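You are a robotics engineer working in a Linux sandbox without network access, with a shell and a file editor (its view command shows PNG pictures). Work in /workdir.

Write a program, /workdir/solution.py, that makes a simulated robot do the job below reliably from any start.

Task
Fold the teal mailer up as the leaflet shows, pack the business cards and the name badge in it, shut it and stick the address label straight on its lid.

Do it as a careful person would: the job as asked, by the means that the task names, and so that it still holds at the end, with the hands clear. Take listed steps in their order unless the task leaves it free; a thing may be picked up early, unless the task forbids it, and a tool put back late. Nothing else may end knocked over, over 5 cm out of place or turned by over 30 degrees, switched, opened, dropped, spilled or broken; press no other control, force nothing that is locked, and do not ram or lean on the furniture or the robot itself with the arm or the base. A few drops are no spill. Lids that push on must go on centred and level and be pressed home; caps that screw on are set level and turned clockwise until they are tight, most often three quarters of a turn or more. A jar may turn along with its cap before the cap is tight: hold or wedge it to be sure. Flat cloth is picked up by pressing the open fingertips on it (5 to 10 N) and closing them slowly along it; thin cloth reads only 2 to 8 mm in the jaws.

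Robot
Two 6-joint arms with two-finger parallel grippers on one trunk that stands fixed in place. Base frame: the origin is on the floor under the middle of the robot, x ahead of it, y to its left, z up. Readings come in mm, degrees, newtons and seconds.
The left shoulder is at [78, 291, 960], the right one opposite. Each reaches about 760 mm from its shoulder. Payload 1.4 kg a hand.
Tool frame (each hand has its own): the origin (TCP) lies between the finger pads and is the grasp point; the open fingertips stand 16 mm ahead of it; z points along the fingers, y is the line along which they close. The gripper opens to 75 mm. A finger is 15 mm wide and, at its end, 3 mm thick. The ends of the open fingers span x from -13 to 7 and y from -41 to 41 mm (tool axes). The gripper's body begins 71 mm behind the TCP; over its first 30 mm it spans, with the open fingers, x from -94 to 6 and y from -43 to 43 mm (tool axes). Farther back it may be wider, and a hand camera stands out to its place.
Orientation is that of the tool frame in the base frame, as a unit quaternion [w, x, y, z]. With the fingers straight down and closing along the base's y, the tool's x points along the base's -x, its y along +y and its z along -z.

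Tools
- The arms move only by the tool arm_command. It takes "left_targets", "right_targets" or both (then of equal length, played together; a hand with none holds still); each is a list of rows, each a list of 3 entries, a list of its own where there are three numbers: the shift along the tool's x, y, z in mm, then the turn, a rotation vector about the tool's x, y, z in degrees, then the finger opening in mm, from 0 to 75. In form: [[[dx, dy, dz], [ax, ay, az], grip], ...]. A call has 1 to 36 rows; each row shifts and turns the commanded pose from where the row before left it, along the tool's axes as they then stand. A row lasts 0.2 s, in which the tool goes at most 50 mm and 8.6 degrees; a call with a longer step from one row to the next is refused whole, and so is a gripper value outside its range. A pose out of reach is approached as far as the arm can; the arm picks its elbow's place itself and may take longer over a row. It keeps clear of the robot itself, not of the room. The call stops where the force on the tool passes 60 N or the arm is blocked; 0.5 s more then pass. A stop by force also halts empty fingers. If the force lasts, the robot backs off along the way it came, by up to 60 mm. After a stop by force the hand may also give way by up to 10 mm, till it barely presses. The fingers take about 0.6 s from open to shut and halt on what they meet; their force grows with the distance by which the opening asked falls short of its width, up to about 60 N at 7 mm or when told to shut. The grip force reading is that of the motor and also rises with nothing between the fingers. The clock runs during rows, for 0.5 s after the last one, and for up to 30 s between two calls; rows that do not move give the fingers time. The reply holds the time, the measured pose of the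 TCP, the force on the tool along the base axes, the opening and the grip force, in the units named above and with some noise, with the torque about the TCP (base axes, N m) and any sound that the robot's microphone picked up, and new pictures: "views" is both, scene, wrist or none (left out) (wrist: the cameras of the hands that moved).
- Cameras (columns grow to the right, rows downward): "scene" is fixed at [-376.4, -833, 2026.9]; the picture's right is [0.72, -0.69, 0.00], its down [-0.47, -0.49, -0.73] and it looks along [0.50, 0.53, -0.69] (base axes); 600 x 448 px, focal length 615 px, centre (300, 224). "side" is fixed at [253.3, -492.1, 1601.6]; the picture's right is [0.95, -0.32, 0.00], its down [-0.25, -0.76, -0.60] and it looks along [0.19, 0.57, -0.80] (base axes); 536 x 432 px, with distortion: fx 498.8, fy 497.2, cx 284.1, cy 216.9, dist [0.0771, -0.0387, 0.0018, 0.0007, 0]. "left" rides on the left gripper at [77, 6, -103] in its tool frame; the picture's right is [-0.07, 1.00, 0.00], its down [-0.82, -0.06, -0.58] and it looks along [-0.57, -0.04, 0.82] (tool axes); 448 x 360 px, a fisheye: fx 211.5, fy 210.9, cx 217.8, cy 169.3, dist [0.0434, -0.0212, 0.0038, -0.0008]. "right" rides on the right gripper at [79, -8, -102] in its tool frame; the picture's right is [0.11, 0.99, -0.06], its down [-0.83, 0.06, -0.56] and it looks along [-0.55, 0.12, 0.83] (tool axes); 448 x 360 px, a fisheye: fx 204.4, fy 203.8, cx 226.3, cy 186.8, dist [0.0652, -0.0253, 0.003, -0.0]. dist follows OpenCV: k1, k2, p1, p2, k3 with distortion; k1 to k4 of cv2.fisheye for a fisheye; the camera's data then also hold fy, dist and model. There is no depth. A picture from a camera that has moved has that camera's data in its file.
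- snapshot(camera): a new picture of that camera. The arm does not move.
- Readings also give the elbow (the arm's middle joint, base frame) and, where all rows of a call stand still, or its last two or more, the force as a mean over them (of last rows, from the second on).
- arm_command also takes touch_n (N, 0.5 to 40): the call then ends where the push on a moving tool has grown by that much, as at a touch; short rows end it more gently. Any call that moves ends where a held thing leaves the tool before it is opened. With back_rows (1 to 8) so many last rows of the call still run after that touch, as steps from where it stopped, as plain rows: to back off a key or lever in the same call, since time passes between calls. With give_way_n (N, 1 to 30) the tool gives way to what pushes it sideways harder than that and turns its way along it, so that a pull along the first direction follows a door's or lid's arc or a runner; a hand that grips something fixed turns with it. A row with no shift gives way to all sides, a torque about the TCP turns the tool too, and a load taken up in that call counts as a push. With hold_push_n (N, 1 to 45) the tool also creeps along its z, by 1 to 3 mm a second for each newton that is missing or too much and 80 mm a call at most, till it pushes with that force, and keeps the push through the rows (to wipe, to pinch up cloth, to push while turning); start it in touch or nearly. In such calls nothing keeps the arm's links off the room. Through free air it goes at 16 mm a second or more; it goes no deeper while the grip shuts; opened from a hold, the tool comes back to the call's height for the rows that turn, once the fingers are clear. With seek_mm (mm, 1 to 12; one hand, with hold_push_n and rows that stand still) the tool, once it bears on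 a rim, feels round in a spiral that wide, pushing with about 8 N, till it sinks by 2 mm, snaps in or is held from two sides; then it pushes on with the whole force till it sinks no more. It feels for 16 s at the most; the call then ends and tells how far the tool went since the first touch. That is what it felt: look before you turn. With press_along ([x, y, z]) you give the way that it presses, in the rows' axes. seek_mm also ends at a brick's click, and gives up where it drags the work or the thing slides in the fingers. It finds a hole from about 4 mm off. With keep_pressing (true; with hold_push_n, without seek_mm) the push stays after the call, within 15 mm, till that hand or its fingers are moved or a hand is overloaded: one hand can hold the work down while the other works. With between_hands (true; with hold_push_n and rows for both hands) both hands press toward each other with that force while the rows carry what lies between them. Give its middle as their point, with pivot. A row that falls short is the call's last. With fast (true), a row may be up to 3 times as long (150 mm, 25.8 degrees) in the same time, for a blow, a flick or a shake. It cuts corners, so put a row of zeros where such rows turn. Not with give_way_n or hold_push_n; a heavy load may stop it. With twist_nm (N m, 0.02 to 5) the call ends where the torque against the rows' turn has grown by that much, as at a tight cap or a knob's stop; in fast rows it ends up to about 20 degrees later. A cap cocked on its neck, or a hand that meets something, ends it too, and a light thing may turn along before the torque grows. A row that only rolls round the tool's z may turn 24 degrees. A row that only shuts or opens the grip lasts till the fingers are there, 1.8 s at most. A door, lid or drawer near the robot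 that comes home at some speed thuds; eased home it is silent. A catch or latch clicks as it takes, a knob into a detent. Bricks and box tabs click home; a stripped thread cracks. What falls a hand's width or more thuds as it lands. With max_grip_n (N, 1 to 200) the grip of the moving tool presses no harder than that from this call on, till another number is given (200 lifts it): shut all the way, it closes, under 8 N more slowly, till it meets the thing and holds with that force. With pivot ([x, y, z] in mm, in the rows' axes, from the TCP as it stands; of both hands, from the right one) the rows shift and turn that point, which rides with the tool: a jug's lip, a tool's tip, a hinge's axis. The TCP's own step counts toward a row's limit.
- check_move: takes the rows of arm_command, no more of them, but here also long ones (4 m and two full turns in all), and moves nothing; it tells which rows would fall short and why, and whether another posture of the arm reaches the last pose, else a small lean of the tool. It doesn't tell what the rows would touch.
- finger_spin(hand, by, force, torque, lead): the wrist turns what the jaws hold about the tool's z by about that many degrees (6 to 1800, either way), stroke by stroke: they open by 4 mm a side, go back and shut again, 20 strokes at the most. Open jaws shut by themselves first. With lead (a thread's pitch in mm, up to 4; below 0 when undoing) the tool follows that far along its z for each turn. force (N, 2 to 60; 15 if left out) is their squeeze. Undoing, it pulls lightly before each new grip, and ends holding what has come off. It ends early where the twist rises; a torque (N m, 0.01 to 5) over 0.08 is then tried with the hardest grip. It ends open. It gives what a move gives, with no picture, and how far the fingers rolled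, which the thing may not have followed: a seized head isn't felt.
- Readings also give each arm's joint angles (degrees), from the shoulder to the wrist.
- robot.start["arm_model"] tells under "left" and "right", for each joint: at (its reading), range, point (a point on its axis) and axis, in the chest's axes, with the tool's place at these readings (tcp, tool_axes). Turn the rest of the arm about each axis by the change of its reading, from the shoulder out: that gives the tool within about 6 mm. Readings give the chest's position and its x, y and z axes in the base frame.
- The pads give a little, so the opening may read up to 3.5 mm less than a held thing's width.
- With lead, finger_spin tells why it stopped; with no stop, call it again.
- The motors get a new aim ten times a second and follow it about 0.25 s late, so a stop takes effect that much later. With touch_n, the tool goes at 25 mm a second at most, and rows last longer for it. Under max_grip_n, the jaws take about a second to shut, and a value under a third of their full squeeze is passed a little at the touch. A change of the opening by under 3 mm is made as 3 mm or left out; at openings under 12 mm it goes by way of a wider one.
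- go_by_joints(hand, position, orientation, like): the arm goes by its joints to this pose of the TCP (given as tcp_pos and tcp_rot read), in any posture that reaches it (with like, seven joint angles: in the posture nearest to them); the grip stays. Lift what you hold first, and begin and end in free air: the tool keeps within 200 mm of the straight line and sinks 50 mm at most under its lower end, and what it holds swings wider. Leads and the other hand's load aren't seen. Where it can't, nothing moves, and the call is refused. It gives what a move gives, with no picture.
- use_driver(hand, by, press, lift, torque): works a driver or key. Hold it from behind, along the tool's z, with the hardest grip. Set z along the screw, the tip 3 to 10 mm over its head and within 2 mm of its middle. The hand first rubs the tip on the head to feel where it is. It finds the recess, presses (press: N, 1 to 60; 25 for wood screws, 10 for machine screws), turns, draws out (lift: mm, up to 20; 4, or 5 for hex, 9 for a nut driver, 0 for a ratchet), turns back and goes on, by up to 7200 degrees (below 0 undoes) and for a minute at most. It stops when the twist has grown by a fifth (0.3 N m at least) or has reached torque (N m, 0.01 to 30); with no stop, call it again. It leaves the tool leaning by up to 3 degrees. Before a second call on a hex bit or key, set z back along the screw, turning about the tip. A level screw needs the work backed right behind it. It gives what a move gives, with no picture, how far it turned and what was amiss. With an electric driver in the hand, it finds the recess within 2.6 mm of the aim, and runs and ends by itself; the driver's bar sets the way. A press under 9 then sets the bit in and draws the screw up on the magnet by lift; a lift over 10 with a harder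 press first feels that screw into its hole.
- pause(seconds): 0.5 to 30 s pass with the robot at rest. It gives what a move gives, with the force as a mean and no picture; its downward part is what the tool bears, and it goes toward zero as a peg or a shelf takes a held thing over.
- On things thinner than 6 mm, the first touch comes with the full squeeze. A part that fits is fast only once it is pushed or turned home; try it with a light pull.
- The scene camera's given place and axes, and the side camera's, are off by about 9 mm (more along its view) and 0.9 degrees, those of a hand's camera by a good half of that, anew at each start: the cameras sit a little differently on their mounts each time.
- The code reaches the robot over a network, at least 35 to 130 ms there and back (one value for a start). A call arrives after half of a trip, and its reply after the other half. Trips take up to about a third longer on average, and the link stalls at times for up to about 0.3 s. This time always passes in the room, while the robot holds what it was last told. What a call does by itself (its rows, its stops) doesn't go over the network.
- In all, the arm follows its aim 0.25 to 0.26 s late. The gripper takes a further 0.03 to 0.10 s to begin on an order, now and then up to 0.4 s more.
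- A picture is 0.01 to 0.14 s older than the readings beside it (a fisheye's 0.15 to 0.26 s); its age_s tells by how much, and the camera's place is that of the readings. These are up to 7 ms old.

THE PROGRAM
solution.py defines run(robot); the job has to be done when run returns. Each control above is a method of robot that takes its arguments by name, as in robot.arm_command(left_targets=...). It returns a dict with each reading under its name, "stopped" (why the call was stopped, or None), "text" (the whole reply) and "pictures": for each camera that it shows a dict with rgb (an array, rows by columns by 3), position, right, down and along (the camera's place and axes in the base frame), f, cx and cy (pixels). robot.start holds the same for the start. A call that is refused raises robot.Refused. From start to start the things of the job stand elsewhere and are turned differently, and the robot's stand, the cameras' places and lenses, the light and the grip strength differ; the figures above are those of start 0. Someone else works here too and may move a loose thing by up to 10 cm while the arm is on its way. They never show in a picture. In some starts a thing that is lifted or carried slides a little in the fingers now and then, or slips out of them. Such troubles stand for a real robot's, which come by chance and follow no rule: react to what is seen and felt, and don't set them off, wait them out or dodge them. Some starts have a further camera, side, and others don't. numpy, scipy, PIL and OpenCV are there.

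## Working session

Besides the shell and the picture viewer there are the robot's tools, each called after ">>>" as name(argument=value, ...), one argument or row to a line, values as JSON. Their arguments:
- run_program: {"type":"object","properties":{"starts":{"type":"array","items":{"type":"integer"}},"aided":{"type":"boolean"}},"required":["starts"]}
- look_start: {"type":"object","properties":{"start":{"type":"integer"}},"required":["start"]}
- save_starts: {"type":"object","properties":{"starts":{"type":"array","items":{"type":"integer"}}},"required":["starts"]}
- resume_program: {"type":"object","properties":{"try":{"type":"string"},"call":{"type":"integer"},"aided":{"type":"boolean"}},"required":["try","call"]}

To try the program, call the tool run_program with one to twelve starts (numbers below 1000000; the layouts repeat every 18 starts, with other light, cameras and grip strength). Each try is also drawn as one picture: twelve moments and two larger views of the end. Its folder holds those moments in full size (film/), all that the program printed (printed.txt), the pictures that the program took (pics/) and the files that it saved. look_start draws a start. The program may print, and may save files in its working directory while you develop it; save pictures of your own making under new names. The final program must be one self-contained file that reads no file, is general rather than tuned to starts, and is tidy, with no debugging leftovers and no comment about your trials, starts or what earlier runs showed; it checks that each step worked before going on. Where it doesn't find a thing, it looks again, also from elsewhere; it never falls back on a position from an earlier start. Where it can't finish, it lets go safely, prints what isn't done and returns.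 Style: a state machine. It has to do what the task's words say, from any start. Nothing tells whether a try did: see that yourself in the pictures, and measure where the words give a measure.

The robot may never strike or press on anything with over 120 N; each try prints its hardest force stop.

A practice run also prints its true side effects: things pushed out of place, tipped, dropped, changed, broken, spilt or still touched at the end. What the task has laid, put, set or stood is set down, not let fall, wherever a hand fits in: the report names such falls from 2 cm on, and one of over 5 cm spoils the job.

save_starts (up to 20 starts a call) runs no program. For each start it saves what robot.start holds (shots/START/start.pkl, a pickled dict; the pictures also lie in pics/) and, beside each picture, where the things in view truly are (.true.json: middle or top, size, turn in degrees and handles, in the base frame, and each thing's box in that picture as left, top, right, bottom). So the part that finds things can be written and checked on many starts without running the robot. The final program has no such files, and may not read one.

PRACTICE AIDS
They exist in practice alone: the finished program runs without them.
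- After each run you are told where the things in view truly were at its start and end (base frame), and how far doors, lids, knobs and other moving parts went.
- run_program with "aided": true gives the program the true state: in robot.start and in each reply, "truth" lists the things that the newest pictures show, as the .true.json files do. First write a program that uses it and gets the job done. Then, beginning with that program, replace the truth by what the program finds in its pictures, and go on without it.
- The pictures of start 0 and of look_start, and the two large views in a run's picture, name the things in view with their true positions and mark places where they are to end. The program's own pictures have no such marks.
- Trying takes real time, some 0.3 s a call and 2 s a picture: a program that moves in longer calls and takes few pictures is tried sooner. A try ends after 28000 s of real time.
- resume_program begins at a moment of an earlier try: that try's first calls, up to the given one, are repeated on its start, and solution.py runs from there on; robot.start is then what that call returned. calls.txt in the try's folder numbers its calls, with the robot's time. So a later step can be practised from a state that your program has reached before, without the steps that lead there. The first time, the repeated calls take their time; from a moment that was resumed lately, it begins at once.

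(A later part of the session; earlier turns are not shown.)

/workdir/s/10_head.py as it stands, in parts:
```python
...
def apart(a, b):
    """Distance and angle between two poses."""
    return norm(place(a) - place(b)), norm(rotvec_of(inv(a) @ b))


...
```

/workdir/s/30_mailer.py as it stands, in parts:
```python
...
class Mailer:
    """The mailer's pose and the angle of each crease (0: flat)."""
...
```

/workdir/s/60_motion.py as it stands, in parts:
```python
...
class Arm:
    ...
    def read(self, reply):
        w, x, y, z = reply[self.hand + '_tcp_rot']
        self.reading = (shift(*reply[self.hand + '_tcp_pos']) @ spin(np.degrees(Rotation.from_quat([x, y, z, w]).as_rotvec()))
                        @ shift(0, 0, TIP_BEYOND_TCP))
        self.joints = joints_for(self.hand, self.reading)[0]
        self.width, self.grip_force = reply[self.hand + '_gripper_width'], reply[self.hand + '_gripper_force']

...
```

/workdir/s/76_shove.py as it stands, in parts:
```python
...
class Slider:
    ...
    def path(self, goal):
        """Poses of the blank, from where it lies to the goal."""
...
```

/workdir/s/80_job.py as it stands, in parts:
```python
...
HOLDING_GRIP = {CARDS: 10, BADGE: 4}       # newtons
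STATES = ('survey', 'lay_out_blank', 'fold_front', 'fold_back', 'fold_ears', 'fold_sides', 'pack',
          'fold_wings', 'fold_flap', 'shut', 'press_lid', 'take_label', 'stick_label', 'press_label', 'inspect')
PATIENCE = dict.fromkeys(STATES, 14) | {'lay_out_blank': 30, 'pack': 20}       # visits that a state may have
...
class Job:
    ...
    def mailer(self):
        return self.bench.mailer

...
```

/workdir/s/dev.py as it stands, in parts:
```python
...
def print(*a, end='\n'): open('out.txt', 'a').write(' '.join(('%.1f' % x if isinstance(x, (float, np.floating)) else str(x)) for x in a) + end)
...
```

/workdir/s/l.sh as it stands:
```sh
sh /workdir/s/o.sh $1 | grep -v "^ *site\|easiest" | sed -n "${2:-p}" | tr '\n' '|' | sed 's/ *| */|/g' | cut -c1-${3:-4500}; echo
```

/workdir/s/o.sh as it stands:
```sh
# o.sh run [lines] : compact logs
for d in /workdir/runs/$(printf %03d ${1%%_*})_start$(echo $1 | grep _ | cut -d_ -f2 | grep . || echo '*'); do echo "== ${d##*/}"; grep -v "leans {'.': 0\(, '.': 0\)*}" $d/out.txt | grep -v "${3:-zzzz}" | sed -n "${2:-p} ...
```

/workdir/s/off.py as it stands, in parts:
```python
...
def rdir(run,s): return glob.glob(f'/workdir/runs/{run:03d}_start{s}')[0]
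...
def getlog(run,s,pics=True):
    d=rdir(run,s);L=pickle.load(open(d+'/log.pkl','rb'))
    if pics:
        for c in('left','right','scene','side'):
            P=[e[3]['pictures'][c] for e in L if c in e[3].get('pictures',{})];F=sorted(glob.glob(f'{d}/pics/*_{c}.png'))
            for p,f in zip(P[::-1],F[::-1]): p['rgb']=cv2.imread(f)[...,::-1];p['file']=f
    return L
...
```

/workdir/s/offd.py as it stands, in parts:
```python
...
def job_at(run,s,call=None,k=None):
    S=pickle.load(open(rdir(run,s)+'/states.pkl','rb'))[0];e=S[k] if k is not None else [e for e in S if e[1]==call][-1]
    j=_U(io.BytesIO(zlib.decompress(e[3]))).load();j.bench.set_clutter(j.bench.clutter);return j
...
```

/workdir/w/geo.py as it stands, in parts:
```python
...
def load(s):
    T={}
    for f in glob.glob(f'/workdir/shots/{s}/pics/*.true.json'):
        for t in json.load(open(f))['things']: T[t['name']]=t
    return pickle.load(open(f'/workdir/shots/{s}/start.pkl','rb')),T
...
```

```bash
cd /workdir/s; cat 70_moves.py; cat mt.py pos.py; cat dev.py
```

```text
# ------------------------------------------------------------------- moves in the mailer's frame

Step = namedtuple('Step', 'hand ways routed width rest folds firm steer', defaults=(False, None, 0, {}, False, 0))
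Step.__doc__ = """Part of a script. routed: the first waypoint is reached on a planned way. width: the
opening that has to be read after it. rest: seconds to wait then. folds: the creases' new angles.
firm: the hand pushes on till it has really reached the last waypoint. steer: the force that the
hand may add to keep to every waypoint."""
ONE_WALL, DOUBLE_WALL = (0.4, 5.0), (3.0, 16.0)
SPRING = 0.6            # the part of a bend that stays in a crease
FIRST_PEAK = 118        # as far as a wrist can twist the front wall
SET_TIME = 12           # how long a crease is held overbent


def tip(x, y, z, along, camera=(0, -1, 0)):
    """A fingertip pose, by its place, the way the fingers point and the side the camera is on."""
    return shift(x, y, z) @ facing(along, camera)


def down(newtons):
    return 0, 0, -newtons


def leaning(hand, x, y, z, lean):
    """A pose with the jaws closing along y and the hand leaning out to its own side."""
    return tip(x, y, z, (-SIDE[hand] * lean, 0, -1), (SIDE[hand], 0, 0))


def hold_down(hand, x, y, opening, force, tilt=0.0):
    """Steps that press the card to the bench, and that leave it; with a tilt the hand leans to the front."""
    high, low, on = (shift(SIDE[hand] * x, y, z) @ turn(X, tilt) @ leaning(hand, 0, 0, 0, 0.8) for z in (70, 9, 1))
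    return ([Step(hand, [Way(high, opening), Way(low, opening, speed=20), Way(on, opening), Way(on, opening, force)], True)],
            [Step(hand, [Way(on, opening), Way(high, opening, speed=20)])])


def pinch(hand, pose, opening=34, distance=60):
    return [Step(hand, [Way(pose @ shift(0, 0, -distance), opening), Way(pose, opening)] + [Way(pose)] * 4, True, ONE_WALL)]


def unpinch(hand, pose, opening=26, distance=60):
    return [Step(hand, [Way(pose)] + [Way(pose, opening)] * 3 + [Way(pose @ shift(0, 0, -distance), opening, speed=18)])]


def on_front_wall(hand, angle):
    return shift(0, -HALF_DEPTH, 0) @ turn(X, 90 - angle) @ leaning(hand, SIDE[hand] * 52, 0, 32, 0.75)


def carry_script(hand, mailer, move):
    """Takes the mailer by its front wall and sets it down so much farther on."""
    hold, raised = on_front_wall(hand, mailer['front']), shift(0, 0, 5)
    return pinch(hand, hold) + [Step(hand, [Way(raised @ hold), Way(raised @ move @ hold)], width=ONE_WALL)] + unpinch(hand, move @ hold)


def first_fold_script(hand, mailer, tilt):
    """One open finger's flat lifts the jutting edge of the front wall; then the jaws shut on it and twist it on."""
    def at(angle, opening=0.0, push=0.0, out=0.0, above=0.0):
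        edge = place(shift(SIDE[hand] * 36, -HALF_DEPTH - out, above) @ turn(X, -angle) @ shift(0, -WALL, 0))
        depth = np.interp(angle, (62, 78), (min(WIDE_OPEN * sin(tilt) - 4, 25), 24))
        slope = np.interp(angle + 2 * above, (0, 78, 180), (tilt, 12, -90))
        return Way(shift(*edge) @ turn(X, slope) @ leaning(hand, 0, opening / 2, -depth, 0.35), opening, (0, push, 0), 12 if out else 6)

    hold, leave = hold_down(OTHER[hand], 0, 40, 52, (0, -2.5, -22))
    start, rest = np.clip(mailer['front'], 0, 60), 66
    lift = [at(a, np.interp(a, (20, 78), (WIDE_OPEN, 20)), np.interp(a, (12, 45, 78), (6, 3.5, 2.3))) for a in np.linspace(start, 78, 8)]
    return (hold + [Step(hand, [at(start, lift[0].grip, 0, *away) for away in ((14, 42), (14, 18), (8, 0))] + lift[:1] + lift
                         + [at(78, 10, 2)] * 2 + [at(78)] * 3, True, ONE_WALL)]
            + leave + [Step(OTHER[hand], [Way(leaning(OTHER[hand], -SIDE[hand] * 120, 0, 110, 0.8), 44, speed=24)]),
                       Step(hand, [at(angle) for angle in np.linspace(78, FIRST_PEAK, 5)], width=ONE_WALL, rest=SET_TIME),
                       Step(hand, [at(angle) for angle in np.linspace(FIRST_PEAK, 78, 4)], folds={'front': rest})] + unpinch(hand, at(78).pose))


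def front_script(hand, mailer, peak):
    """A fingertip bends the front wall over, while the other hand holds the blank in line with it."""
    def at(angle, above=0.0):
        wall = shift(SIDE[hand] * 26, -HALF_DEPTH, above) @ turn(X, -angle)
        return Way(tip(*place(wall @ shift(0, -42, -4)), (-SIDE[hand] * 0.55, 0.3, -1), (SIDE[hand], 0, 0)), 0,
                   np.interp(angle, (75, 118, 150), (0, 2.6, 3.2)) * wall[:3, 2], 10)

    hold, leave = hold_down(OTHER[hand], 0, 75, 60, (0, -1.5, -22))
    start = mailer['front'] - 28
    return hold + [Step(hand, [at(start, 55)] + [at(a) for a in np.linspace(start, peak, 10)], True, rest=SET_TIME, firm=True),
                   Step(hand, [at(a) for a in np.linspace(peak, 58, 6)] + [at(58, 50)], folds={'front': SPRING * peak})] + leave


def under_flap(hand, angle, x=60, above=0.0, radius=188):
    s, ahead = SIDE[hand], np.interp(angle, (13, 40, 60, 90), (0.32, 0.45, 0.45, 0.1))
    return tip(s * x, HALF_DEPTH + radius * cos(angle) + 8 * sin(min(angle, 90)), radius * sin(angle) - 20 * max(cos(angle), 0) + above,
               (-s * 0.7, ahead, -np.interp(angle, (8, 20, 28, 52), (0.6, 0.15, 0.25, 0.6))), (-s * ahead, -0.7, 0))


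def lift_lid_script(hand, mailer):
    """The other hand tips the blank up by its front wall, so that this one gets under the flap and raises the lid."""
    other, s = OTHER[hand], SIDE[hand]
    wall = on_front_wall(other, mailer['front'])
    tipped = shift(-s * 220, 0, 3) @ turn(Y, -s * 8.5) @ shift(s * 220, 0, 0) @ wall
    hold, leave = hold_down(other, 30, 8, 0, (0, 1, -15), 16)
    return (pinch(other, wall)
            + [Step(hand, [Way(under_flap(hand, 8, 122, 70)), Way(under_flap(hand, 8, 122, -3))], True),
               Step(other, [Way(tipped, speed=9)], width=ONE_WALL),
               Step(hand, [Way(under_flap(hand, 8, 64, -3)), Way(under_flap(hand, 13, 56), speed=9), Way(under_flap(hand, 20, 52), speed=9)]),
               Step(other, [Way(wall, speed=9)])]
            + unpinch(other, wall) + hold
            + [Step(hand, [Way(under_flap(hand, a, 52), speed=16) for a in (28, 40, 52, 70, 90)], rest=SET_TIME),
               Step(hand, [Way(under_flap(hand, a), speed=20) for a in (75, 55, 35)] + [Way(under_flap(hand, 35, 135))], folds={'back': 41})]
            + leave)


def back_script(hand, mailer, peak=None):
    """A fingertip tips the lid forward; with a peak it then slides down to the back wall and bends that over."""
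    def at(angle, radius=188, push=0.0, x=60):
        return Way(under_flap(hand, angle, x, 0, radius), 0, (0, -min(push, 0.8), -push), 20 - 2 * push)

    hold, leave = hold_down(OTHER[hand], 192, 0, 60, down(14))
    start = mailer['back'] + 0.7 * mailer['lid'] - 12
    tipping = [at(start, x=135)] + [at(a) for a in np.linspace(start, 104, 7)]
    away = [at(80), at(65), at(65, x=135)]
    if peak is None:
        return hold + [Step(hand, tipping + away, True, folds={'back': 88})] + leave
    bending = [at(120, 188, 0.4), at(136, 188, 0.6), at(137, 125, 1.2), at(141, 88, 2.4), at(peak, 76, 4)]
    return hold + [Step(hand, tipping + bending, True, rest=SET_TIME, firm=True),
                   Step(hand, [at(138, 85, 1.2), at(120, 110, 0.4), at(100, 150)] + away, folds={'back': SPRING * peak, 'lid': 5, 'front': 74})] + leave


# By the ear's angle: how the fingers point inward and backward, their roll, and the fingertip's height.
EAR_SWEEP = {'front': np.array([(60, 0.8, 0.75, 0, 12), (132, 0.8, 0.35, 0, 12)]),
             'back': np.array([(30, 0.9, 0.1, 0, 12), (60, 0.9, 0.75, 0, 13), (82, 0.95, 1.3, 18, 15), (105, 0.95, 1.3, 18, 15),
                               (135, 0.45, 1.15, 0, 12)])}


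def ear_steps(hand, end, start, peak):
    """A fingertip sweeps an ear round its crease, low down where the card is stiffest."""
    s, k = SIDE[hand], {'front': -1, 'back': 1}[end]

    def at(angle, out=0.0, above=0.0):
        inward, backward, roll, z = (np.interp(angle, EAR_SWEEP[end][:, 0], column) for column in EAR_SWEEP[end].T[1:])
        radius = np.interp(angle, (100, 132), (38, 42))
        return Way(tip(s * (98.4 + radius * cos(angle) + out), k * (HALF_DEPTH - radius * sin(angle)), z + above, (-s * inward, backward, -1))
                   @ turn(Z, s * roll), speed=10)

    first = start - 36
    return [Step(hand, [at(first, 60, 22), at(first, 35)] + [at(a) for a in np.linspace(first, peak, 8)], True, rest=SET_TIME),
            Step(hand, [at(a) for a in np.linspace(peak, 55, 4)] + [at(55, 60, 22)], folds={f'{hand} {end} ear': 90})]


def ears_script(hand, mailer, peaks):
    other = OTHER[hand]
    wall, upright = on_front_wall(other, mailer['front']), on_front_wall(other, 88)
    steps = pinch(other, wall) + [Step(other, [Way(upright, force=down(5))])]
    for end, peak in peaks.items():
        steps += ear_steps(hand, end, mailer[f'{hand} {end} ear'], peak)
    return steps + unpinch(other, wall)


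def astride_side(hand, x, z, lean):
    """A pose with the jaws closing across a side wall, leaning out by so many degrees."""
    return tip(SIDE[hand] * x, 0, z, (-SIDE[hand] * sin(lean), np.interp(lean, (45, 63), (0.84, 0.4)), -cos(lean)))


def side_script(hand, mailer):
    """Gets under a side panel, stands it up and rolls its inner half down over the ears."""
    other, s = OTHER[hand], SIDE[hand]
    wall, upright = on_front_wall(other, mailer['front']), on_front_wall(other, 89)

    def outer_tip_at(x, z, lean, opening):
        return Way(astride_side(hand, x - opening / 2 * cos(lean), z + opening / 2 * sin(lean), lean), opening)

    def under(angle, out=0.0):
        return outer_tip_at(103 + out + radius * cos(angle), radius * sin(angle), np.interp(angle, (40, 75), (63, 50)), gape)

    def fork(lean, opening, z, inward, downward):
        return [outer_tip_at(102, z, lean, opening)._replace(force=(-s * inward, 0, -downward), speed=8)] * 3

    curled = mailer[f'{hand} top'] + mailer[f'{hand} inner'] > 40
    steps, start, (radius, gape) = pinch(other, wall), 40, (44, 54) if curled else (95, 0)
    if mailer[f'{hand} outer'] < 35:
        edge, roll = (HALF_WIDTH, 19) if mailer[f'{other} outer'] > 45 else (220, 13)
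        rolled = shift(-s * edge, 0, 0) @ turn(Y, -s * roll) @ shift(s * edge, 0, 0)
        steps += [Step(hand, [Way(astride_side(hand, 246, 64, 63))], True),
                  Step(other, [Way(upright), Way(rolled @ on_front_wall(other, 76), speed=7)], width=ONE_WALL),
                  Step(hand, [under(start)])]
    else:
        start = mailer[f'{hand} outer'] - 18
        steps += [Step(hand, [under(start, 55), under(start)], True)]
    return steps + [
        Step(other, [Way(upright, speed=6), Way(upright, force=down(9))], width=ONE_WALL),
        Step(hand, [under(a) for a in np.linspace(start, 90, 5)] + fork(50, 50, 45, 0.5, 0) + fork(25, 50, 45, 0.5, 0.8) + fork(5, 48, 40, 0.3, 1.3)
             + fork(0, 38, 28, 0.3, 1.3) + fork(0, 25, 29, 0, 0.6), folds={f'{hand} outer': 90, f'{hand} top': 87, f'{hand} inner': 93})
    ] + unpinch(other, upright) + [Step(other, [Way(leaning(other, -s * 170, -60, 120, 0.75), 26, speed=24)])]


def squeeze_step(hand, opening):
    pose = astride_side(hand, 98, 29, 2)
    return Step(hand, [Way(pose, opening, speed=8)] * 3 + [Way(pose)] * 5, width=DOUBLE_WALL)


def lever_steps(hand):
    """The jaws lean on the doubled side wall more and more, which shears its tabs into their slots."""
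    return [Step(hand, [Way(astride_side(hand, 98 + 1.1 * lean, 29, -lean), 0, down(min(0.55 * lean, 15)), 8)])
            for lean in (13, 20, 26, 31, 35, 39, 43, 47)]


def leave_side(hand, opening):
    return [Step(hand, [Way(astride_side(hand, 98, 34, 0), opening), Way(shift(0, -22, 0) @ astride_side(hand, 98, 90, 0), opening, speed=18)])]


def straddle_side(hand):
    return [Step(hand, leave_side(hand, 32)[0].ways[::-1], True)]


def on_lid(hand, x, beyond, lean, lid=-3.0, twist=0.0):
    """A pinch on the raised lid, so far beyond the flap's crease."""
    crease = shift(SIDE[hand] * x, HALF_DEPTH + 1, WALL) @ turn(X, lid) @ shift(0, 0, LID_DEPTH)
    return crease @ turn(X, twist) @ leaning(hand, 0, 0, beyond, lean)


def wing_script(hand, mailer, peak):
    """One hand steadies the lid while the other's fingertip sweeps a wing round."""
    other, s = OTHER[hand], SIDE[hand]
    lid = mailer['back'] + mailer['lid'] - 90

    def at(angle, radius=36.0):
        heading = 17 + 0.4 * max(0, angle - 40)
        return Way(tip(s * (LID_HALF_WIDTH + radius * cos(angle)), 61 - radius * sin(angle), 120,
                       (-s * cos(heading), sin(heading), -0.4)), speed=10)

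    first = mailer[f'{hand} wing'] - 45
    clear, hold = on_lid(other, 120, 36, 1.2, lid), on_lid(other, 55, -14, 1.2, lid)
    return [Step(other, [Way(clear, 45), Way(hold, 45)] + [Way(hold)] * 4 + [Way(on_lid(other, 55, -14, 1.2), force=down(3))], True, ONE_WALL),
            Step(hand, [Way(shift(s * 55, 0, 0) @ at(first, 42).pose), at(first, 42)] + [at(a) for a in np.linspace(first + 20, peak, 9)],
                 True, rest=SET_TIME),
            Step(hand, [at(150), at(120, 42), at(85, 50), at(60, 90)], folds={f'{hand} wing': 97}),
            Step(other, [Way(hold)] + [Way(hold, 45)] * 3 + [Way(clear, 45, speed=18)])]


def flap_script(hand, mailer, peak):
    """One hand pinches the tuck flap and twists it forward, while the other holds the box."""
    def at(twist, lid=mailer['back'] + mailer['lid'] - 90):
        return on_lid(hand, 20, 18, 1.0, lid, twist)

    other, start, rest = OTHER[hand], mailer['flap'], SPRING * peak
    wall = on_front_wall(other, 90)
    bend = [Way(at(twist, np.interp(twist, (0, 60, 110), (-3, -14, -24))), 0, (0, 0.6, -2), 8) for twist in np.linspace(start, peak, 5)]
    return (pinch(other, wall) + [Step(other, [Way(wall, force=down(9))])] + pinch(hand, at(start), 45, 85)
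            + [Step(hand, bend, width=ONE_WALL, rest=SET_TIME, folds={'flap': rest, 'lid': 0})]
            + unpinch(hand, at(rest, 0), 20, 75) + unpinch(other, wall))


def tuck_stages(lid, flap):
    """The way of tucking in: the lid's angle, the flap's, how far down the flap the finger is, and the hand's tilt.

    A lid that stands stiffly bears a fingertip on the flap's face. One that hangs ajar would give way
    to that, so there the finger's flat draws the flap in by its edge."""
    if lid < 36:
        held = 1.5 * max(lid, 0) + 2
        tilt = 5 + 0.45 * held
        corners = [(lid, flap, 42, tilt), (held, 84, 42, tilt), (held, 114, 38, tilt)]
    else:
        corners = [(lid, flap, 62, np.clip(lid + flap - 100, 3, 20)), (50, max(flap, 72), 65, 13), (49, 92, 65, 17), (47, 115, 64, 20), (49, 116, 42, 27)]
    corners = np.array(corners + [(58, 116, 38, 30), (70, 115, 33, 26), (76, 110, 24, 15), (83, 102, 11, 6)])
    return np.vstack([np.linspace(a, b, 1 + int(norm((b - a) * [1.3, 1, 1, 0]) / 9), endpoint=False)
                      for a, b in zip(corners, corners[1:])] + [corners[-1]])


def shut_script(hand, mailer):
    """One finger bends the flap in and the other steers the lid down, while the other hand backs the box."""
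    hinge = shift(-SIDE[hand] * 20, HALF_DEPTH, WALL)

    def by_flap(lid, flap, radius, tilt, slack=0.0, above=0.0):
        near = (place(turn(X, lid) @ shift(0, 0, LID_DEPTH) @ turn(X, flap) @ shift(0, 1.5, min(radius, FLAP)))
                + place(turn(X, tilt) @ shift(0, 0, min(FLAP - radius, 0))))
        span = (1 - near @ [0, cos(lid), sin(lid)]) / cos(lid - tilt)
        opening = min(span + slack, WIDE_OPEN)
        return Way(hinge @ shift(*near + above * UP) @ turn(X, tilt) @ leaning(hand, 0, (opening - slack * (radius > FLAP)) / 2, 0, 0.3), opening, speed=7)

    def on_top(push, above=0.0):
        return Way(leaning(hand, place(hinge)[X], -36, WALL + above, 0.3), 62, down(push), 7 + above / 6)

    def behind(x, gap, z, push=0.0):
        return Way(tip(-s * x, HALF_DEPTH + 5 + gap, z, (s * 0.9, -0.03, -1)), 0, down(push))

    other, s = OTHER[hand], SIDE[hand]
    stages = tuck_stages(mailer['back'] + mailer['lid'] - 90, mailer['flap'])
    return [Step(other, [behind(150, 30, 50), behind(25, 16, 10), behind(25, 0, 6), behind(25, 0, 0), behind(25, 0, 0, 10)], True),
            Step(hand, [by_flap(*stages[0], 10, above) for above in (40, 2)], True),
            Step(hand, [by_flap(*stage) for stage in stages[1:]], steer=7),
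            Step(hand, [on_top(3), on_top(8)], rest=SET_TIME),
            Step(hand, [on_top(0), on_top(0, 70)], folds={'lid': 88, 'flap': 92}),
            Step(other, [behind(25, 0, 0), behind(25, 16, 12), behind(150, 30, 50)])]


def push_script(hand, distance):
    """The open fingertips push the shut box away by its front wall."""
    def at(y, z, speed=8):
        return Way(tip(0, y - HALF_DEPTH - 19, z, (0, 0.15, -1)), WIDE_OPEN, speed=speed)

    return [Step(hand, [at(-22, 80), at(-12, 40), at(distance, 40), at(distance - 12, 40), at(distance - 30, 85, 18)], True)]


def press_step(hand, x, y, push, z=WALL + 2):
    high, on = (leaning(hand, x, y, z + above, 0.6) for above in (40, 0))
    return Step(hand, [Way(high), Way(on), Way(on, force=down(push)), Way(on), Way(high, speed=20)], True)


exec(open('offd.py').read())
for run,s,n,h in eval(sys.argv[1]):
    L=getlog(run,s);e=[e for e in L if e[0]==n][0];msg=[v for k,v in e[3].items() if 'out of reach' in k][0]
    rows=e[2][h+'_targets'];tcp=shift(0,0,-TIP_BEYOND_TCP);P=[e[4][h][0]@tcp]
    for r in rows[::-1]: P.insert(0,P[0]@inv(shift(*r[0])@spin(np.array(r[1]))))
    P=np.array(P)@inv(tcp);k=row_named(msg,len(rows))+1
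    print(run,s,n,len(rows),msg[:150])
    o=OTHER[h];oc=body_spheres(o,joints_for(o,e[4][o][0])[0],e[3][o+'_gripper_width'],True)
    for i in range(k-1,k+1):
        q,m=joints_for(h,P[i]);c,r=body_spheres(h,q,rows[i-1][2],True)
        D=np.array([distance_to_block(c[:45],*b)-r[:45] for b in TRUNK_BLOCKS]);a,b=np.unravel_index(D.argmin(),D.shape)
        G=norm(c[:,None]-oc[0],axis=-1)-r[:,None]-oc[1];u,v=np.unravel_index(G.argmin(),G.shape)
        print('  ','*' if i==k else ' ',np.int32(place(P[i])),np.int32(q),'trunk',int(D.min()),'b%d s%d'%(a,b),np.int32(c[b]),np.int32(c[35]),'other',int(G.min()),u,v)
    print('   read',np.int32(e[3][h+'_joint angles']))
exec(open('offd.py').read())
run,s,h,a,b=sys.argv[1:6];L=getlog(int(run),int(s))
for e in L:
    if int(a)<=e[0]<=int(b) and h+'_tcp_pos' in e[3] and (e[1]!='arm_command' or h+'_targets' in e[2]):
        if e[1]=='snapshot': print(e[0],'snap',end='|'); continue
        r=e[3];w,x,y,z=r[h+'_tcp_rot'];P=shift(*r[h+'_tcp_pos'])@spin(np.degrees(Rotation.from_quat([x,y,z,w]).as_rotvec()))@shift(0,0,TIP_BEYOND_TCP);j=joints_for(h,P)[0]
        T=true_tip_pose(h,j,e[4][h][4]);print(e[0],'%d,%d,%d'%tuple(place(T)),'e%d,%d,%d'%tuple(place(T-e[4][h][2]).round()),'tilt%d'%np.degrees(np.arccos(-T[2,2])),'w%.0f'%r[h+'_gripper_width'],*([np.int32(j)] if len(sys.argv)>6 else []),end='|')
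print()


# ---- DEV
import pickle, time, traceback, zlib, base64, io, builtins
np.set_printoptions(precision=1, suppress=True, linewidth=200)
def print(*a, end='\n'): open('out.txt', 'a').write(' '.join(('%.1f' % x if isinstance(x, (float, np.floating)) else str(x)) for x in a) + end)
def LOG(*a): print('   ', *[{k[0]: int(v) for k, v in x.items()} if isinstance(x, dict) else x for x in a])
SHORT = lambda n: ''.join(w[0] for w in n.split()) if ' ' in n else n[:2].replace('li', 'LID')
TN = {'front': 'front wall', 'back': 'back wall', 'lid': 'lid', 'flap': 'tuck flap'}
for _s in HANDS: TN.update({f'{_s} {a}': f'{_s} {b}' for a, b in (('front ear',) * 2, ('back ear',) * 2, ('wing', 'lid wing'), ('outer', 'outer wall'), ('top', 'wall top'), ('inner', 'inner wall'))})
TN = {k: 'teal mailer ' + v for k, v in TN.items()}; TN['floor'] = 'teal mailer'
TC = {'floor': (0, 0), 'lid': (0, 166.7), 'flap': (0, 246.5), 'back': (0, 83.9), 'front': (0, -83.9)}
for _s in HANDS: TC.update({f'{_s} {n}': (SIDE[_s] * x, y) for n, (x, y) in {'wing': (114.2, 168.2), 'back ear': (122.6, 82.4), 'front ear': (122.6, -82.4), 'outer': (129.8, 0), 'top': (161.2, 0), 'inner': (192, 0)}.items()})
def true_mailer(T, fresh, old=None):
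    ang = np.array([T[TN[n]].get('now', 0) if TN[n] in fresh or (old is None and TN[n] in T) else (0 if old is None else old[n]) for n in PANEL], float)
    m = Mailer(np.eye(4), ang); N = [n for n in PANEL if TN[n] in fresh and all(TN[PANELS[k].name] in fresh for k in hangs_on(PANEL[n]))]
    f = T['teal mailer']
    for n in PANEL:
        kids = [k for k in PANEL if k != n and MOVED_BY[PANEL[k], PANEL[n]] and TN[k] in fresh]
        if kids and TN[n] not in fresh and 'teal mailer' in fresh:
            p = m.moved(shift(*f['centre']) @ turn(Z, f['yaw']))
            ang[PANEL[n]] = min(range(0, 120, 2), key=lambda a: sum(norm(place(p.folded({n: a}).frames[PANEL[k]] @ shift(*TC[k], 0)) - T[TN[k]]['centre']) for k in kids))
    if len(N) < 4: return Mailer(shift(*f['centre']) @ turn(Z, f['yaw']), ang)
    A = np.array([place(m.frames[PANEL[n]] @ shift(*TC[n], 0)) for n in N]); B = np.array([T[TN[n]]['centre'] for n in N])
    R = turn(Z, np.degrees(np.angle((((B - B.mean(0))[:, :2] @ [1, 1j]) * ((A - A.mean(0))[:, :2] @ [1, 1j]).conj()).sum())))
    return Mailer(shift(*B.mean(0)) @ R @ shift(*-A.mean(0)), ang)
def brief(m, g=None): return '%d,%d,%d/%.0f ' % (*place(m.pose).round(), yaw_of(m.pose)) + ' '.join('%s=%.0f' % (SHORT(n), m[n]) for n in PANEL if (abs(m[n]) > 2.5 if g is None else abs(m[n] - g.get(n, 0)) > 3.5 and not g.update({n: m[n]})))
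class Tap:
    def __init__(s, r): s.r = r; s.start = r.start; s.Refused = r.Refused; s.n = 0; s.t = 0; s.log = []; s.T = {}; s.age = {}; s.states = []; s.tracks = []; s.note('start', {}, r.start)
    def note(s, name, k, r):
        for t in r.get('truth', []):
            o = s.T.get(t['name'])
            if o and 'mailer' not in t['name'] and 'slat' not in t['name'] and t['name'] not in JOB.bench.packed and JOB.hands[RIGHT].load is None and norm(np.subtract(o['centre'], t['centre'])[:2]) > 8: print('   ~#%d' % s.n, t['name'], np.int32(t['centre']), int(t.get('yaw', 0)), t.get('tilt'))
            s.T[t['name']] = t; s.age[t['name']] = s.n
        s.t = r['time_s'] if 'time_s' in r else s.t
        j = globals().get('JOB')
        s.log.append((s.n, name, k, {a: ({c: {u: v for u, v in p.items() if u != 'rgb'} for c, p in b.items()} if a == 'pictures' else b) for a, b in r.items() if a != 'text'},
                      j and {h: (j.hands[h].command, j.hands[h].wanted, j.hands[h].aim.pose, j.hands[h].aim.force, j.hands[h].errors) for h in HANDS}))
        ex = [f'{a}: {r[a]}'.split('; the comm')[0].replace('stopped: stopped in', 'stop')[:110] for a in r if (a not in s.start or a == 'stopped') and not a.startswith(('stopped ', 'stops ')) and r[a] is not None and not any(w in a for w in ('allow', 'mean', 'truth', 'taken'))]
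        if ex: print('   !#%d' % s.n, *ex)
    def fresh(s, n): return {k for k, a in s.age.items() if a >= n}
    def __getattr__(s, name):
        def call(**k):
            if name == 'arm_command' and globals().get('FILM'): k['views'] = 'scene'
            r = getattr(s.r, name)(**k); s.n += 1; s.note(name, k, r); return r
        return call
class _P(pickle.Pickler):
    def persistent_id(s, o):
        if isinstance(o, Tap): return 'TAP'
        if isinstance(o, type) and globals().get(o.__name__) is o and o.__name__ != 'Counter': return o.__name__
class _U(pickle.Unpickler):
    def persistent_load(s, n): return globals()[n]
def dump_job(j):
    d = j.bench.distances; j.bench.distances = None; f = io.BytesIO(); _P(f).dump(j); j.bench.distances = d; return zlib.compress(f.getvalue())
def load_job(b):
    j = _U(io.BytesIO(zlib.decompress(b))).load(); j.bench.set_clutter(j.bench.clutter)
    f = Job(type('R', (), {'start': dict(TAP.start, pictures={h: dict(rgb=np.random.rand(30, 30, 3), f=1, fy=1, cx=1, cy=1, dist=[0], position=[0, 0, 0], along=[0, 0, 1], right=[1, 0, 0]) for h in HANDS})}))
    for get in (lambda j: j, lambda j: j.bench, lambda j: j.hands, lambda j: j.eyes, lambda j: j.worker, lambda j: j.hands[LEFT], lambda j: j.hands[RIGHT]):
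        for k, v in vars(get(f)).items(): vars(get(j)).setdefault(k, v)
    return j
def save(): pickle.dump(TAP.log, open('log.pkl', 'wb')); pickle.dump((TAP.states, TAP.tracks), open('states.pkl', 'wb'))
def hook(cls, name):
    def deco(f): old = getattr(cls, name); setattr(cls, name, lambda s, *a, **k: f(old, s, *a, **k))
    return deco
@hook(Job, 'advance')
def _(old, s):
    TAP.states.append((TAP.t, TAP.n, s.state, dump_job(s))); print('#%d t%.0f' % (TAP.n, TAP.t), s.state)
    save()
    if s.state == STOP or len(TAP.states) > LIMIT: raise SystemExit
    old(s)
@hook(Hands, 'look')
def _(old, s, hand): v = old(s, hand); v.n = TAP.n; return v
@hook(Eyes, 'survey')
def _(old, s):
    old(s); s.G = s.bench.mailer.pose @ inv(true_mailer(TAP.T, TAP.fresh(0)).pose) if TAP.T else None
    LOG('M', brief(s.bench.mailer), 'edge', place(s.bench.corner), yaw_of(s.bench.corner))
@hook(Eyes, 'track')
def _(old, s, views, unsure):
    g = s.bench.mailer; t = None
    if TAP.T and s.G is not None: t = true_mailer(TAP.T, TAP.fresh(min(v.n for v in views)), g); t = t.moved(s.G @ t.pose); LOG('T', brief(t, SHOWN))
    TAP.tracks.append(([v.n for v in views], list(unsure), (g.pose, g.angles), t and (t.pose, t.angles), JOB.state))
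    if USE_TRUTH: return 0, t.moved(shift(0, 0, s.bench.height + 1.1 - t.pose[2, 3]) @ t.pose)
    e, m = old(s, views, unsure)
    if t is None: LOG('M', brief(m, SHOWN), *['?%.2f' % e] * int(e > 0.04))
    else:
        d = np.r_[place(m.pose - t.pose)[:2], wrap(yaw_of(m.pose) - yaw_of(t.pose))]; bad = ['%s=%d' % (SHORT(n), m[n]) for n in PANEL if abs(m[n] - t[n]) > (5 if n in unsure or n in ('front', 'back', 'lid') else 16) and 'top' not in n and 'inner' not in n]
        if bad or norm(d[:2]) > 3.5 or abs(d[2]) > 1.2 or e > 0.04: LOG('M', d, '?%.2f' % e, *bad)
    return e, m
@hook(Worker, 'play')
def _(old, s, script, frame, leans=None):
    on = VERBOSE and (VERBOSE == 1 or JOB.state in VERBOSE)
    if on and CHUNK and (not CHUNK_IF or eval(CHUNK_IF)): script = [st._replace(ways=st.ways[k:k + CHUNK], routed=st.routed and k == 0, **({} if k + CHUNK >= len(st.ways) else dict(width=None, rest=0, folds={}))) for st in script for k in range(0, len(st.ways), CHUNK)]
    for st in script:
        try: old(s, [st._replace(rest=0)], frame, leans)
        finally:
            a = s.hands[st.hand]; o = ''
            if on:
                n = TAP.n + 1
                for c in CAMS: TAP.snapshot(camera={'own': st.hand, 'other': OTHER[st.hand]}.get(c, c))
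                if TAP.T:
                    f = TAP.T['teal mailer']
                    o = 'M%d,%d/%d/%d ' % (*carry(inv(s.bench.mailer.pose) @ JOB.eyes.G, [f['centre']])[0, :2].round(), round(wrap(f['yaw'] + yaw_of(JOB.eyes.G) - yaw_of(s.bench.mailer.pose))), f['tilt']) + ' '.join('%s=%.0f' % (SHORT(k), TAP.T[TN[k]]['now']) for k in PANEL if k != 'floor' and TN[k] in TAP.fresh(n) and abs(TAP.T[TN[k]]['now'] - s.bench.mailer[k]) > 3)
                print('     .%d' % TAP.n, st.hand[0], 'e%d,%d,%d' % tuple((place(a.pose - a.aim.pose) @ frame[:3, :3]).round()), 'w%.1f' % a.width, 'F%.1f,%.1f,%.1f' % tuple(a.aim.force @ frame[:3, :3]) * bool(st.steer), o)
        if st.rest: s.hands.wait(st.rest)
SHOWN = {}; CHUNK = 0; CHUNK_IF = ''; CAMS = ('scene',)
RESUME = []; PATCH = ''; STOP = None; LIMIT = 999; USE_TRUTH = False; VERBOSE = 0
def run(robot):
    global TAP, JOB
    TAP = Tap(robot); t0 = time.time()
    try:
        if RESUME:
            TAP.t, TAP.n, _, b = min(RESUME, key=lambda r: abs(r[0] - robot.start['time_s'])); JOB = load_job(b); JOB.visits.clear(); exec(PATCH, globals())
        else: JOB = Job(TAP)
        JOB.run()
    except SystemExit: pass
    except Exception: print('\n'.join(l for l in traceback.format_exc(-3).split('\n') if '^^' not in l and '~~' not in l))
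    print('#%d t%.0f real %.0f cpu %.0f MB %d' % (TAP.n, TAP.t, time.time() - t0, time.process_time(), __import__('resource').getrusage(0).ru_maxrss / 1024))
    save()
```

```bash
cd /workdir/s; sh l.sh 145_258 '/pack/,/fold_wings/p' 3500; echo; python3 pos.py 145 258 right 378 392
```

```text
#353 t857 pack|pack: the business cards moved|#359 t872 pack|M 396,6,759/-101 lfe=90 lbe=90 lt=88|g 59.0 0.0|g 58.5 3.3|g 58.3 9.7|grasp -0.7 58.3 10.2|M 397,7,759/-101|M 409,4,759/-99|#392 t940 pack|#395 t950 pack|g 35.7 2.2|grasp -0.7 35.7 1.8|M 408,5,759/-99|M 430,4,759/-105|#418 t1000 pack|#422 t1014 pack|#422 t1014 fold_wings|


378 524,-406,763 e0,1,-2 tilt36 w73|379 524,-406,763 e0,1,-2 tilt36 w60|380 524,-406,763 e0,1,-2 tilt36 w58|381 522,-406,771 e-2,1,-4 tilt35 w58|382 522,-406,819 e-1,1,-1 tilt35 w58|386 376,-25,843 e0,-1,0 tilt35 w58|387 405,-24,778 e7,4,8 tilt37 w58|388 385,-25,840 e0,0,0 tilt35 w75|389 397,-87,986 e0,0,0 tilt39 w75|
```

```bash
cd /workdir/s; python3 pos.py 145 258 right 405 416; ls $(python3 -c "
exec(open('offd.py').read())
print(rdir(145,258))")/pics | grep png | awk -F_ '$1>355 && $1<423' | tr '\n' ' '; cat sh.py; python3 sh.py 145 258 hand 1.3 3 - 377 385 391 392 411 417
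```

```text
405 401,-352,763 e0,-1,-3 tilt36 w36|406 402,-352,776 e2,-1,0 tilt36 w36|407 401,-351,822 e1,0,1 tilt36 w36|411 412,42,843 e1,-1,0 tilt35 w36|412 411,43,843 e1,0,0 tilt35 w36|413 434,37,770 e0,-1,0 tilt35 w36|414 420,40,840 e1,-1,0 tilt35 w53|415 410,-88,984 e0,0,1 tilt40 w75|
368_right.png 369_left.png 376_right.png 377_left.png 402_left.png 403_right.png 406_right.png 409_right.png 412_right.png 413_left.png 416_right.png 418_right.png 421_right.png # sh.py run start cam scale cols crop calls...
from off import *
run,s,cam,sc,cols,crop=sys.argv[1:7];L=getlog(int(run),int(s));C=[]
for a in sys.argv[7:]: C+=list(range(*map(int,a.split(':')))) if ':' in a else [int(a)]
ims=[]
for e in L:
    for c,p in e[3].get('pictures',{}).items():
        if e[0] in C and (c==cam or cam=='hand' and c in HANDS):
            im=p['rgb']
            if crop[0]=='@':
                *xyz,r=map(float,crop[1:].split(','));q=np.array([p['right'],p['down'],p['along']])@(np.array(xyz)-p['position']);u=Camera(p).project(np.array(xyz)) if c in HANDS else q[:2]/q[2]*p['f']+[p['cx'],p['cy']];r*=p['f']/norm(q);im=cv2.resize(cv2.getRectSubPix(np.ascontiguousarray(im),(int(2*r),int(1.6*r)),tuple(u)),(200,160),interpolation=cv2.INTER_CUBIC)
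            elif crop!='-': x0,y0,x1,y1=map(int,crop.split(','));im=im[y0:y1,x0:x1]
            im=np.uint8(255*(im/max(np.percentile(im,99.5),1)).clip(0,1)**.7)
            im=cv2.resize(im,None,fx=float(sc),fy=float(sc),interpolation=cv2.INTER_CUBIC);cv2.putText(im,str(e[0]),(2,12),0,.45,(255,255,0));ims.append(im)
tile(ims,int(cols))
```

```bash
cd /workdir/s; python3 - <<'E'
exec(open('offd.py').read())
L=getlog(145,258)
print([(e[0],e[2].get('camera')[0]) for e in L if e[1]=='snapshot' and 350<e[0]<425])
E
python3 sh.py 145 258 hand 1.0 3 - 355:392
```

```text
[(352, 'l'), (353, 'r'), (356, 'r'), (359, 'r'), (362, 'r'), (363, 'l'), (366, 'r'), (368, 'r'), (371, 'r'), (384, 'l'), (391, 'r'), (392, 'l'), (395, 'r'), (398, 'r'), (400, 'r'), (409, 'l'), (417, 'r'), (418, 'l'), (422, 'r')]
```

View /workdir/w/a.png

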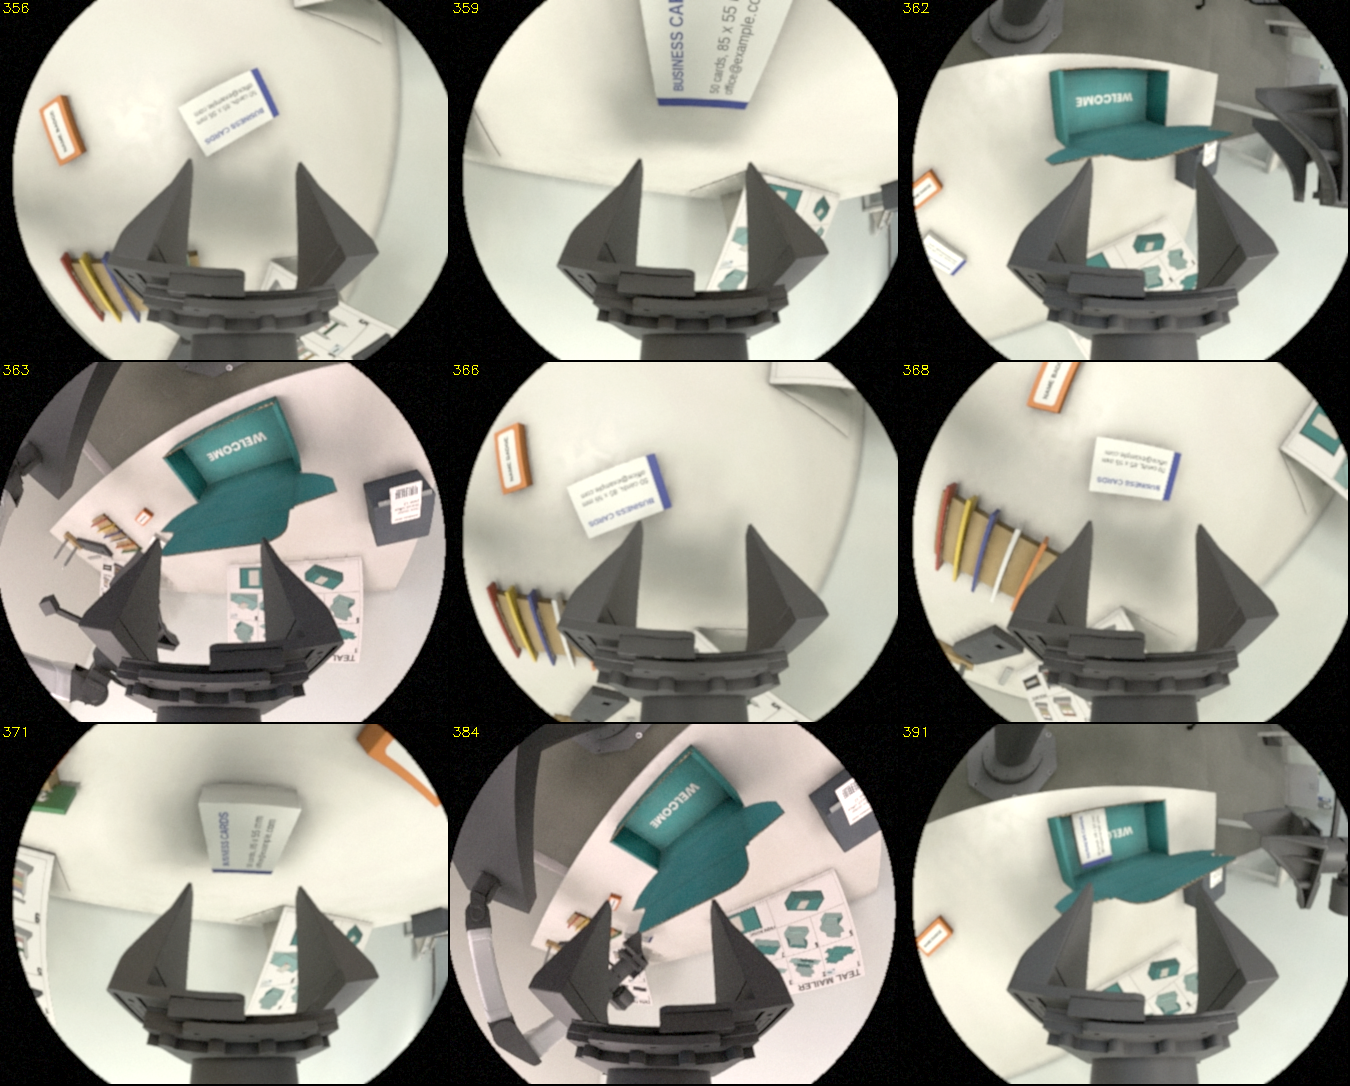

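```bash
cd /workdir/s; python3 - <<'E'
exec(open('offd.py').read())
import glob,re
for run in (136,138,145):
  for d in sorted(glob.glob(f'/workdir/runs/{run}_start*') or glob.glob(os.path.dirname(rdir(145,258).rstrip('/'))+f'/{run}_start*')):
    s=int(d.split('start')[-1])
    try: S,T=pickle.load(open(d+'/states.pkl','rb'))
    except Exception as e: continue
    P=[t for t in T if t[4]=='pack']; W=[t for t in T if t[4]=='fold_wings']
    if not P: continue
    m=Mailer(*P[0][2]); 
    ps=[Mailer(*t[2]) for t in P]+[Mailer(*W[0][2])]
    print(run,s,'ba %.0f lid %.0f fl %.0f'%(m['back'],m['lid'],m['flap']),[ '%d'%apart(a.pose,b.pose)[0] for a,b in zip(ps,ps[1:])])
E
```

```text
136 216 ba 90 lid 2 fl 0 ['0', '1', '2', '1']
136 218 ba 90 lid -0 fl 1 ['1', '0', '1', '1']
136 220 ba 90 lid 9 fl 0 ['0', '135', '2', '0', '12']
136 222 ba 90 lid 2 fl 0 ['1', '1', '2', '2']
136 224 ba 90 lid 2 fl 0 ['1', '40', '5', '0', '0', '1']
136 225 ba 90 lid -3 fl 0 ['1', '2', '0', '1']
136 226 ba 90 lid -1 fl 0 ['1', '2', '0', '3']
136 227 ba 90 lid 7 fl -1 ['1', '1', '0', '6']
136 229 ba 90 lid -1 fl 0 ['1', '1', '0', '0']
136 232 ba 90 lid 4 fl 0 ['2', '2', '3', '2']
138 234 ba 90 lid 1 fl 0 ['1', '2', '0', '3', '3']
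138 235 ba 90 lid -1 fl 0 ['0', '1', '1', '1']
138 237 ba 90 lid 5 fl 0 ['2', '1', '98', '4', '0', '8']
138 239 ba 90 lid -1 fl 0 ['1', '1', '1', '0']
138 241 ba 90 lid 2 fl 1 ['0', '1', '1', '2']
138 243 ba 90 lid 3 fl -0 ['3', '1', '0', '2', '2']
138 246 ba 90 lid 1 fl 0 ['1', '1', '1', '1']
138 248 ba 90 lid 3 fl 0 ['2', '3', '1', '1']
138 249 ba 90 lid -2 fl 0 ['0', '2', '1', '1']
138 251 ba 90 lid -2 fl 0 ['1', '0', '2', '2']
145 256 ba 90 lid -1 fl -1 ['4', '1', '1', '1']
145 258 ba 90 lid 11 fl 0 ['1', '0', '12', '1', '22']
145 260 ba 90 lid -1 fl 0 ['0', '1', '2', '1']
145 261 ba 90 lid 1 fl 0 ['1', '0', '1', '2', '2']
145 262 ba 90 lid -1 fl -0 ['1', '1', '24', '5', '1', '0', '0']
145 263 ba 90 lid 10 fl 0 ['0', '9', '0', '15']
145 265 ba 90 lid -1 fl 0 ['1', '0', '1', '0', '27']
145 268 ba 90 lid 7 fl 0 ['2', '3', '1', '105']
```

```bash
cd /workdir/s; python3 - <<'E'
exec(open('offd.py').read())
import glob,re
for run in (129,136,138,145,146):
  for d in sorted(glob.glob(os.path.dirname(rdir(145,258).rstrip('/'))+f'/{run}_start*')):
    if not os.path.isdir(d): continue
    s=int(d.split('start')[-1])
    try: S,T=pickle.load(open(d+'/states.pkl','rb'))
    except Exception as e: continue
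    def first(st):
        P=[t for t in T if t[4]==st]
        return Mailer(*P[0][2]) if P else None
    o=[]
    for st,ks in (('fold_back',['front']),('fold_ears',['back','lid']),('fold_sides',['front','back','lid']),('pack',['lid']),('fold_wings',['lid'])):
        m=first(st)
        if m: o.append(st[5:8]+' '+'/'.join('%.0f'%m[k] for k in ks))
    for t,n,st,b in S:
        if st in('fold_ears','fold_flap','shut') and st+':' not in ''.join(o):
            try: j=job_at(run,s,n)
            except Exception as e: break
            o.append(st+':%.0f'%j.mailer['front' if st=='fold_ears' else 'lid'])
    print(run,s,s%18,sum(x[2]=='fold_back' for x in S),*[x.replace('fold_','') for x in o])
E
```

```text
129 198 0 5 bac 87 ear 90/5 sid 76/88/3  1 ears:71
129 199 1 3 bac 87 ear 90/3 sid 74/88/-0  -1 win -1 ears:72 flap:-2 shut:-2
129 200 2 3 bac 87 ear 90/3 sid 88/88/0  -0 win -0 ears:87 flap:-1 shut:-2
129 201 3 3 bac 87 ear 88/7 sid 85/88/3  2 win 1 ears:83 flap:2 shut:-3
129 203 5 3 bac 86 ear 90/3 sid 84/84/0  -2 win -2 ears:84 flap:-2 shut:-2
129 205 7 3 bac 87 ear 88/3 sid 87/88/1  -2 win -1 ears:90 flap:-2 shut:-0
129 210 12 3 bac 88 ear 90/2 sid 85/85/-1  -1 win -1 ears:85 flap:-2 shut:-4
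129 212 14 3 bac 85 ear 88/10 sid 75/88/9  8 win 7 ears:68 flap:3 shut:-3
129 213 15 3 bac 87 ear 87/16 sid 66/88/14  11 win 12 ears:66 flap:7 shut:-2
129 215 17 3 bac 88 ear 89/4 sid 87/88/0  -3 win -1 ears:86 flap:-2 shut:2
136 216 0 3 bac 86 ear 94/3 sid 76/84/2  2 win 1 ears:69 flap:1 shut:2
136 218 2 3 bac 85 ear 90/2 sid 86/84/-0  -0 win -2 ears:87 flap:-1 shut:-1
136 220 4 4 bac 86 ear 88/14 sid 74/88/11  9 win 8 ears:69 flap:5 shut:-2
136 222 6 3 bac 86 ear 89/5 sid 76/88/3  2 win 2 ears:69 flap:2 shut:-2
136 224 8 3 bac 86 ear 89/5 sid 74/88/3  2 win 2 ears:71 flap:1 shut:-2
136 225 9 3 bac 87 ear 88/4 sid 87/88/-0  -3 win -2 ears:86 flap:-2 shut:-2
136 226 10 3 bac 86 ear 91/2 sid 75/84/1  -1 win -2 ears:73 flap:-2 shut:-1
136 227 11 3 bac 86 ear 89/11 sid 73/88/9  7 win 5 ears:69 flap:5 shut:-2
136 229 13 3 bac 86 ear 92/2 sid 86/88/0  -1 win -1 ears:85 flap:-1 shut:1
136 232 16 3 bac 87 ear 90/9 sid 76/88/7  4 win 4 ears:70 flap:2 shut:-1
138 234 0 3 bac 87 ear 89/5 sid 87/88/1  1 win 1 ears:90 flap:-0 shut:-3
138 235 1 3 bac 87 ear 91/1 sid 86/84/-0  -1 win -2 ears:87 flap:-2 shut:0
138 237 3 3 bac 88 ear 88/9 sid 75/88/7  5 win 4 ears:70 flap:5 shut:-2
138 239 5 3 bac 87 ear 89/3 sid 85/88/0  -1 win -1 ears:85 flap:-2 shut:-4
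138 241 7 4 bac 86 ear 92/6 sid 74/84/4  2 win 2 ears:69 flap:2 shut:-3
138 243 9 4 bac 86 ear 89/7 sid 74/88/4  3 win 2 ears:69 flap:2 shut:-1
138 246 12 3 bac 87 ear 93/3 sid 74/84/2  1 win 1 ears:70 flap:0 shut:1
138 248 14 3 bac 86 ear 89/7 sid 75/88/4  3 win 2 ears:69 flap:2 shut:-1
138 249 15 3 bac 87 ear 88/3 sid 88/88/0  -2 win -2 ears:89 flap:-2 shut:1
138 251 17 3 bac 86 ear 90/2 sid 86/88/1  -2 win -1 ears:83 flap:-1 shut:1
145 256 4 4 bac 86 ear 87/5 sid 89/88/1  -1 win -2 ears:88 flap:-2 shut:2
145 258 6 3 bac 86 ear 87/16 sid 72/88/14  11 win 11 ears:67 flap:11 shut:-1
145 260 8 6 bac 86 ear 89/4 sid 88/88/1  -1 win -1 ears:87 flap:-1 shut:-2
145 261 9 3 bac 86 ear 88/5 sid 83/88/3  1 win 2 ears:78 flap:2 shut:2
145 262 10 3 bac 87 ear 92/2 sid 88/84/1  -1 win 0 ears:86 flap:-2 shut:-1
145 263 11 3 bac 86 ear 88/14 sid 73/88/13  10 win 9 ears:69 flap:5 shut:-2
145 265 13 3 bac 86 ear 89/3 sid 86/88/0  -1 win -1 ears:87 flap:-2 shut:-0
145 268 16 3 bac 86 ear 89/10 sid 75/88/8  7 win 7 ears:69 flap:3 shut:-0
146 254 2 2 bac 86
146 269 17 4 bac 85 ear 87/16 ears:67
```

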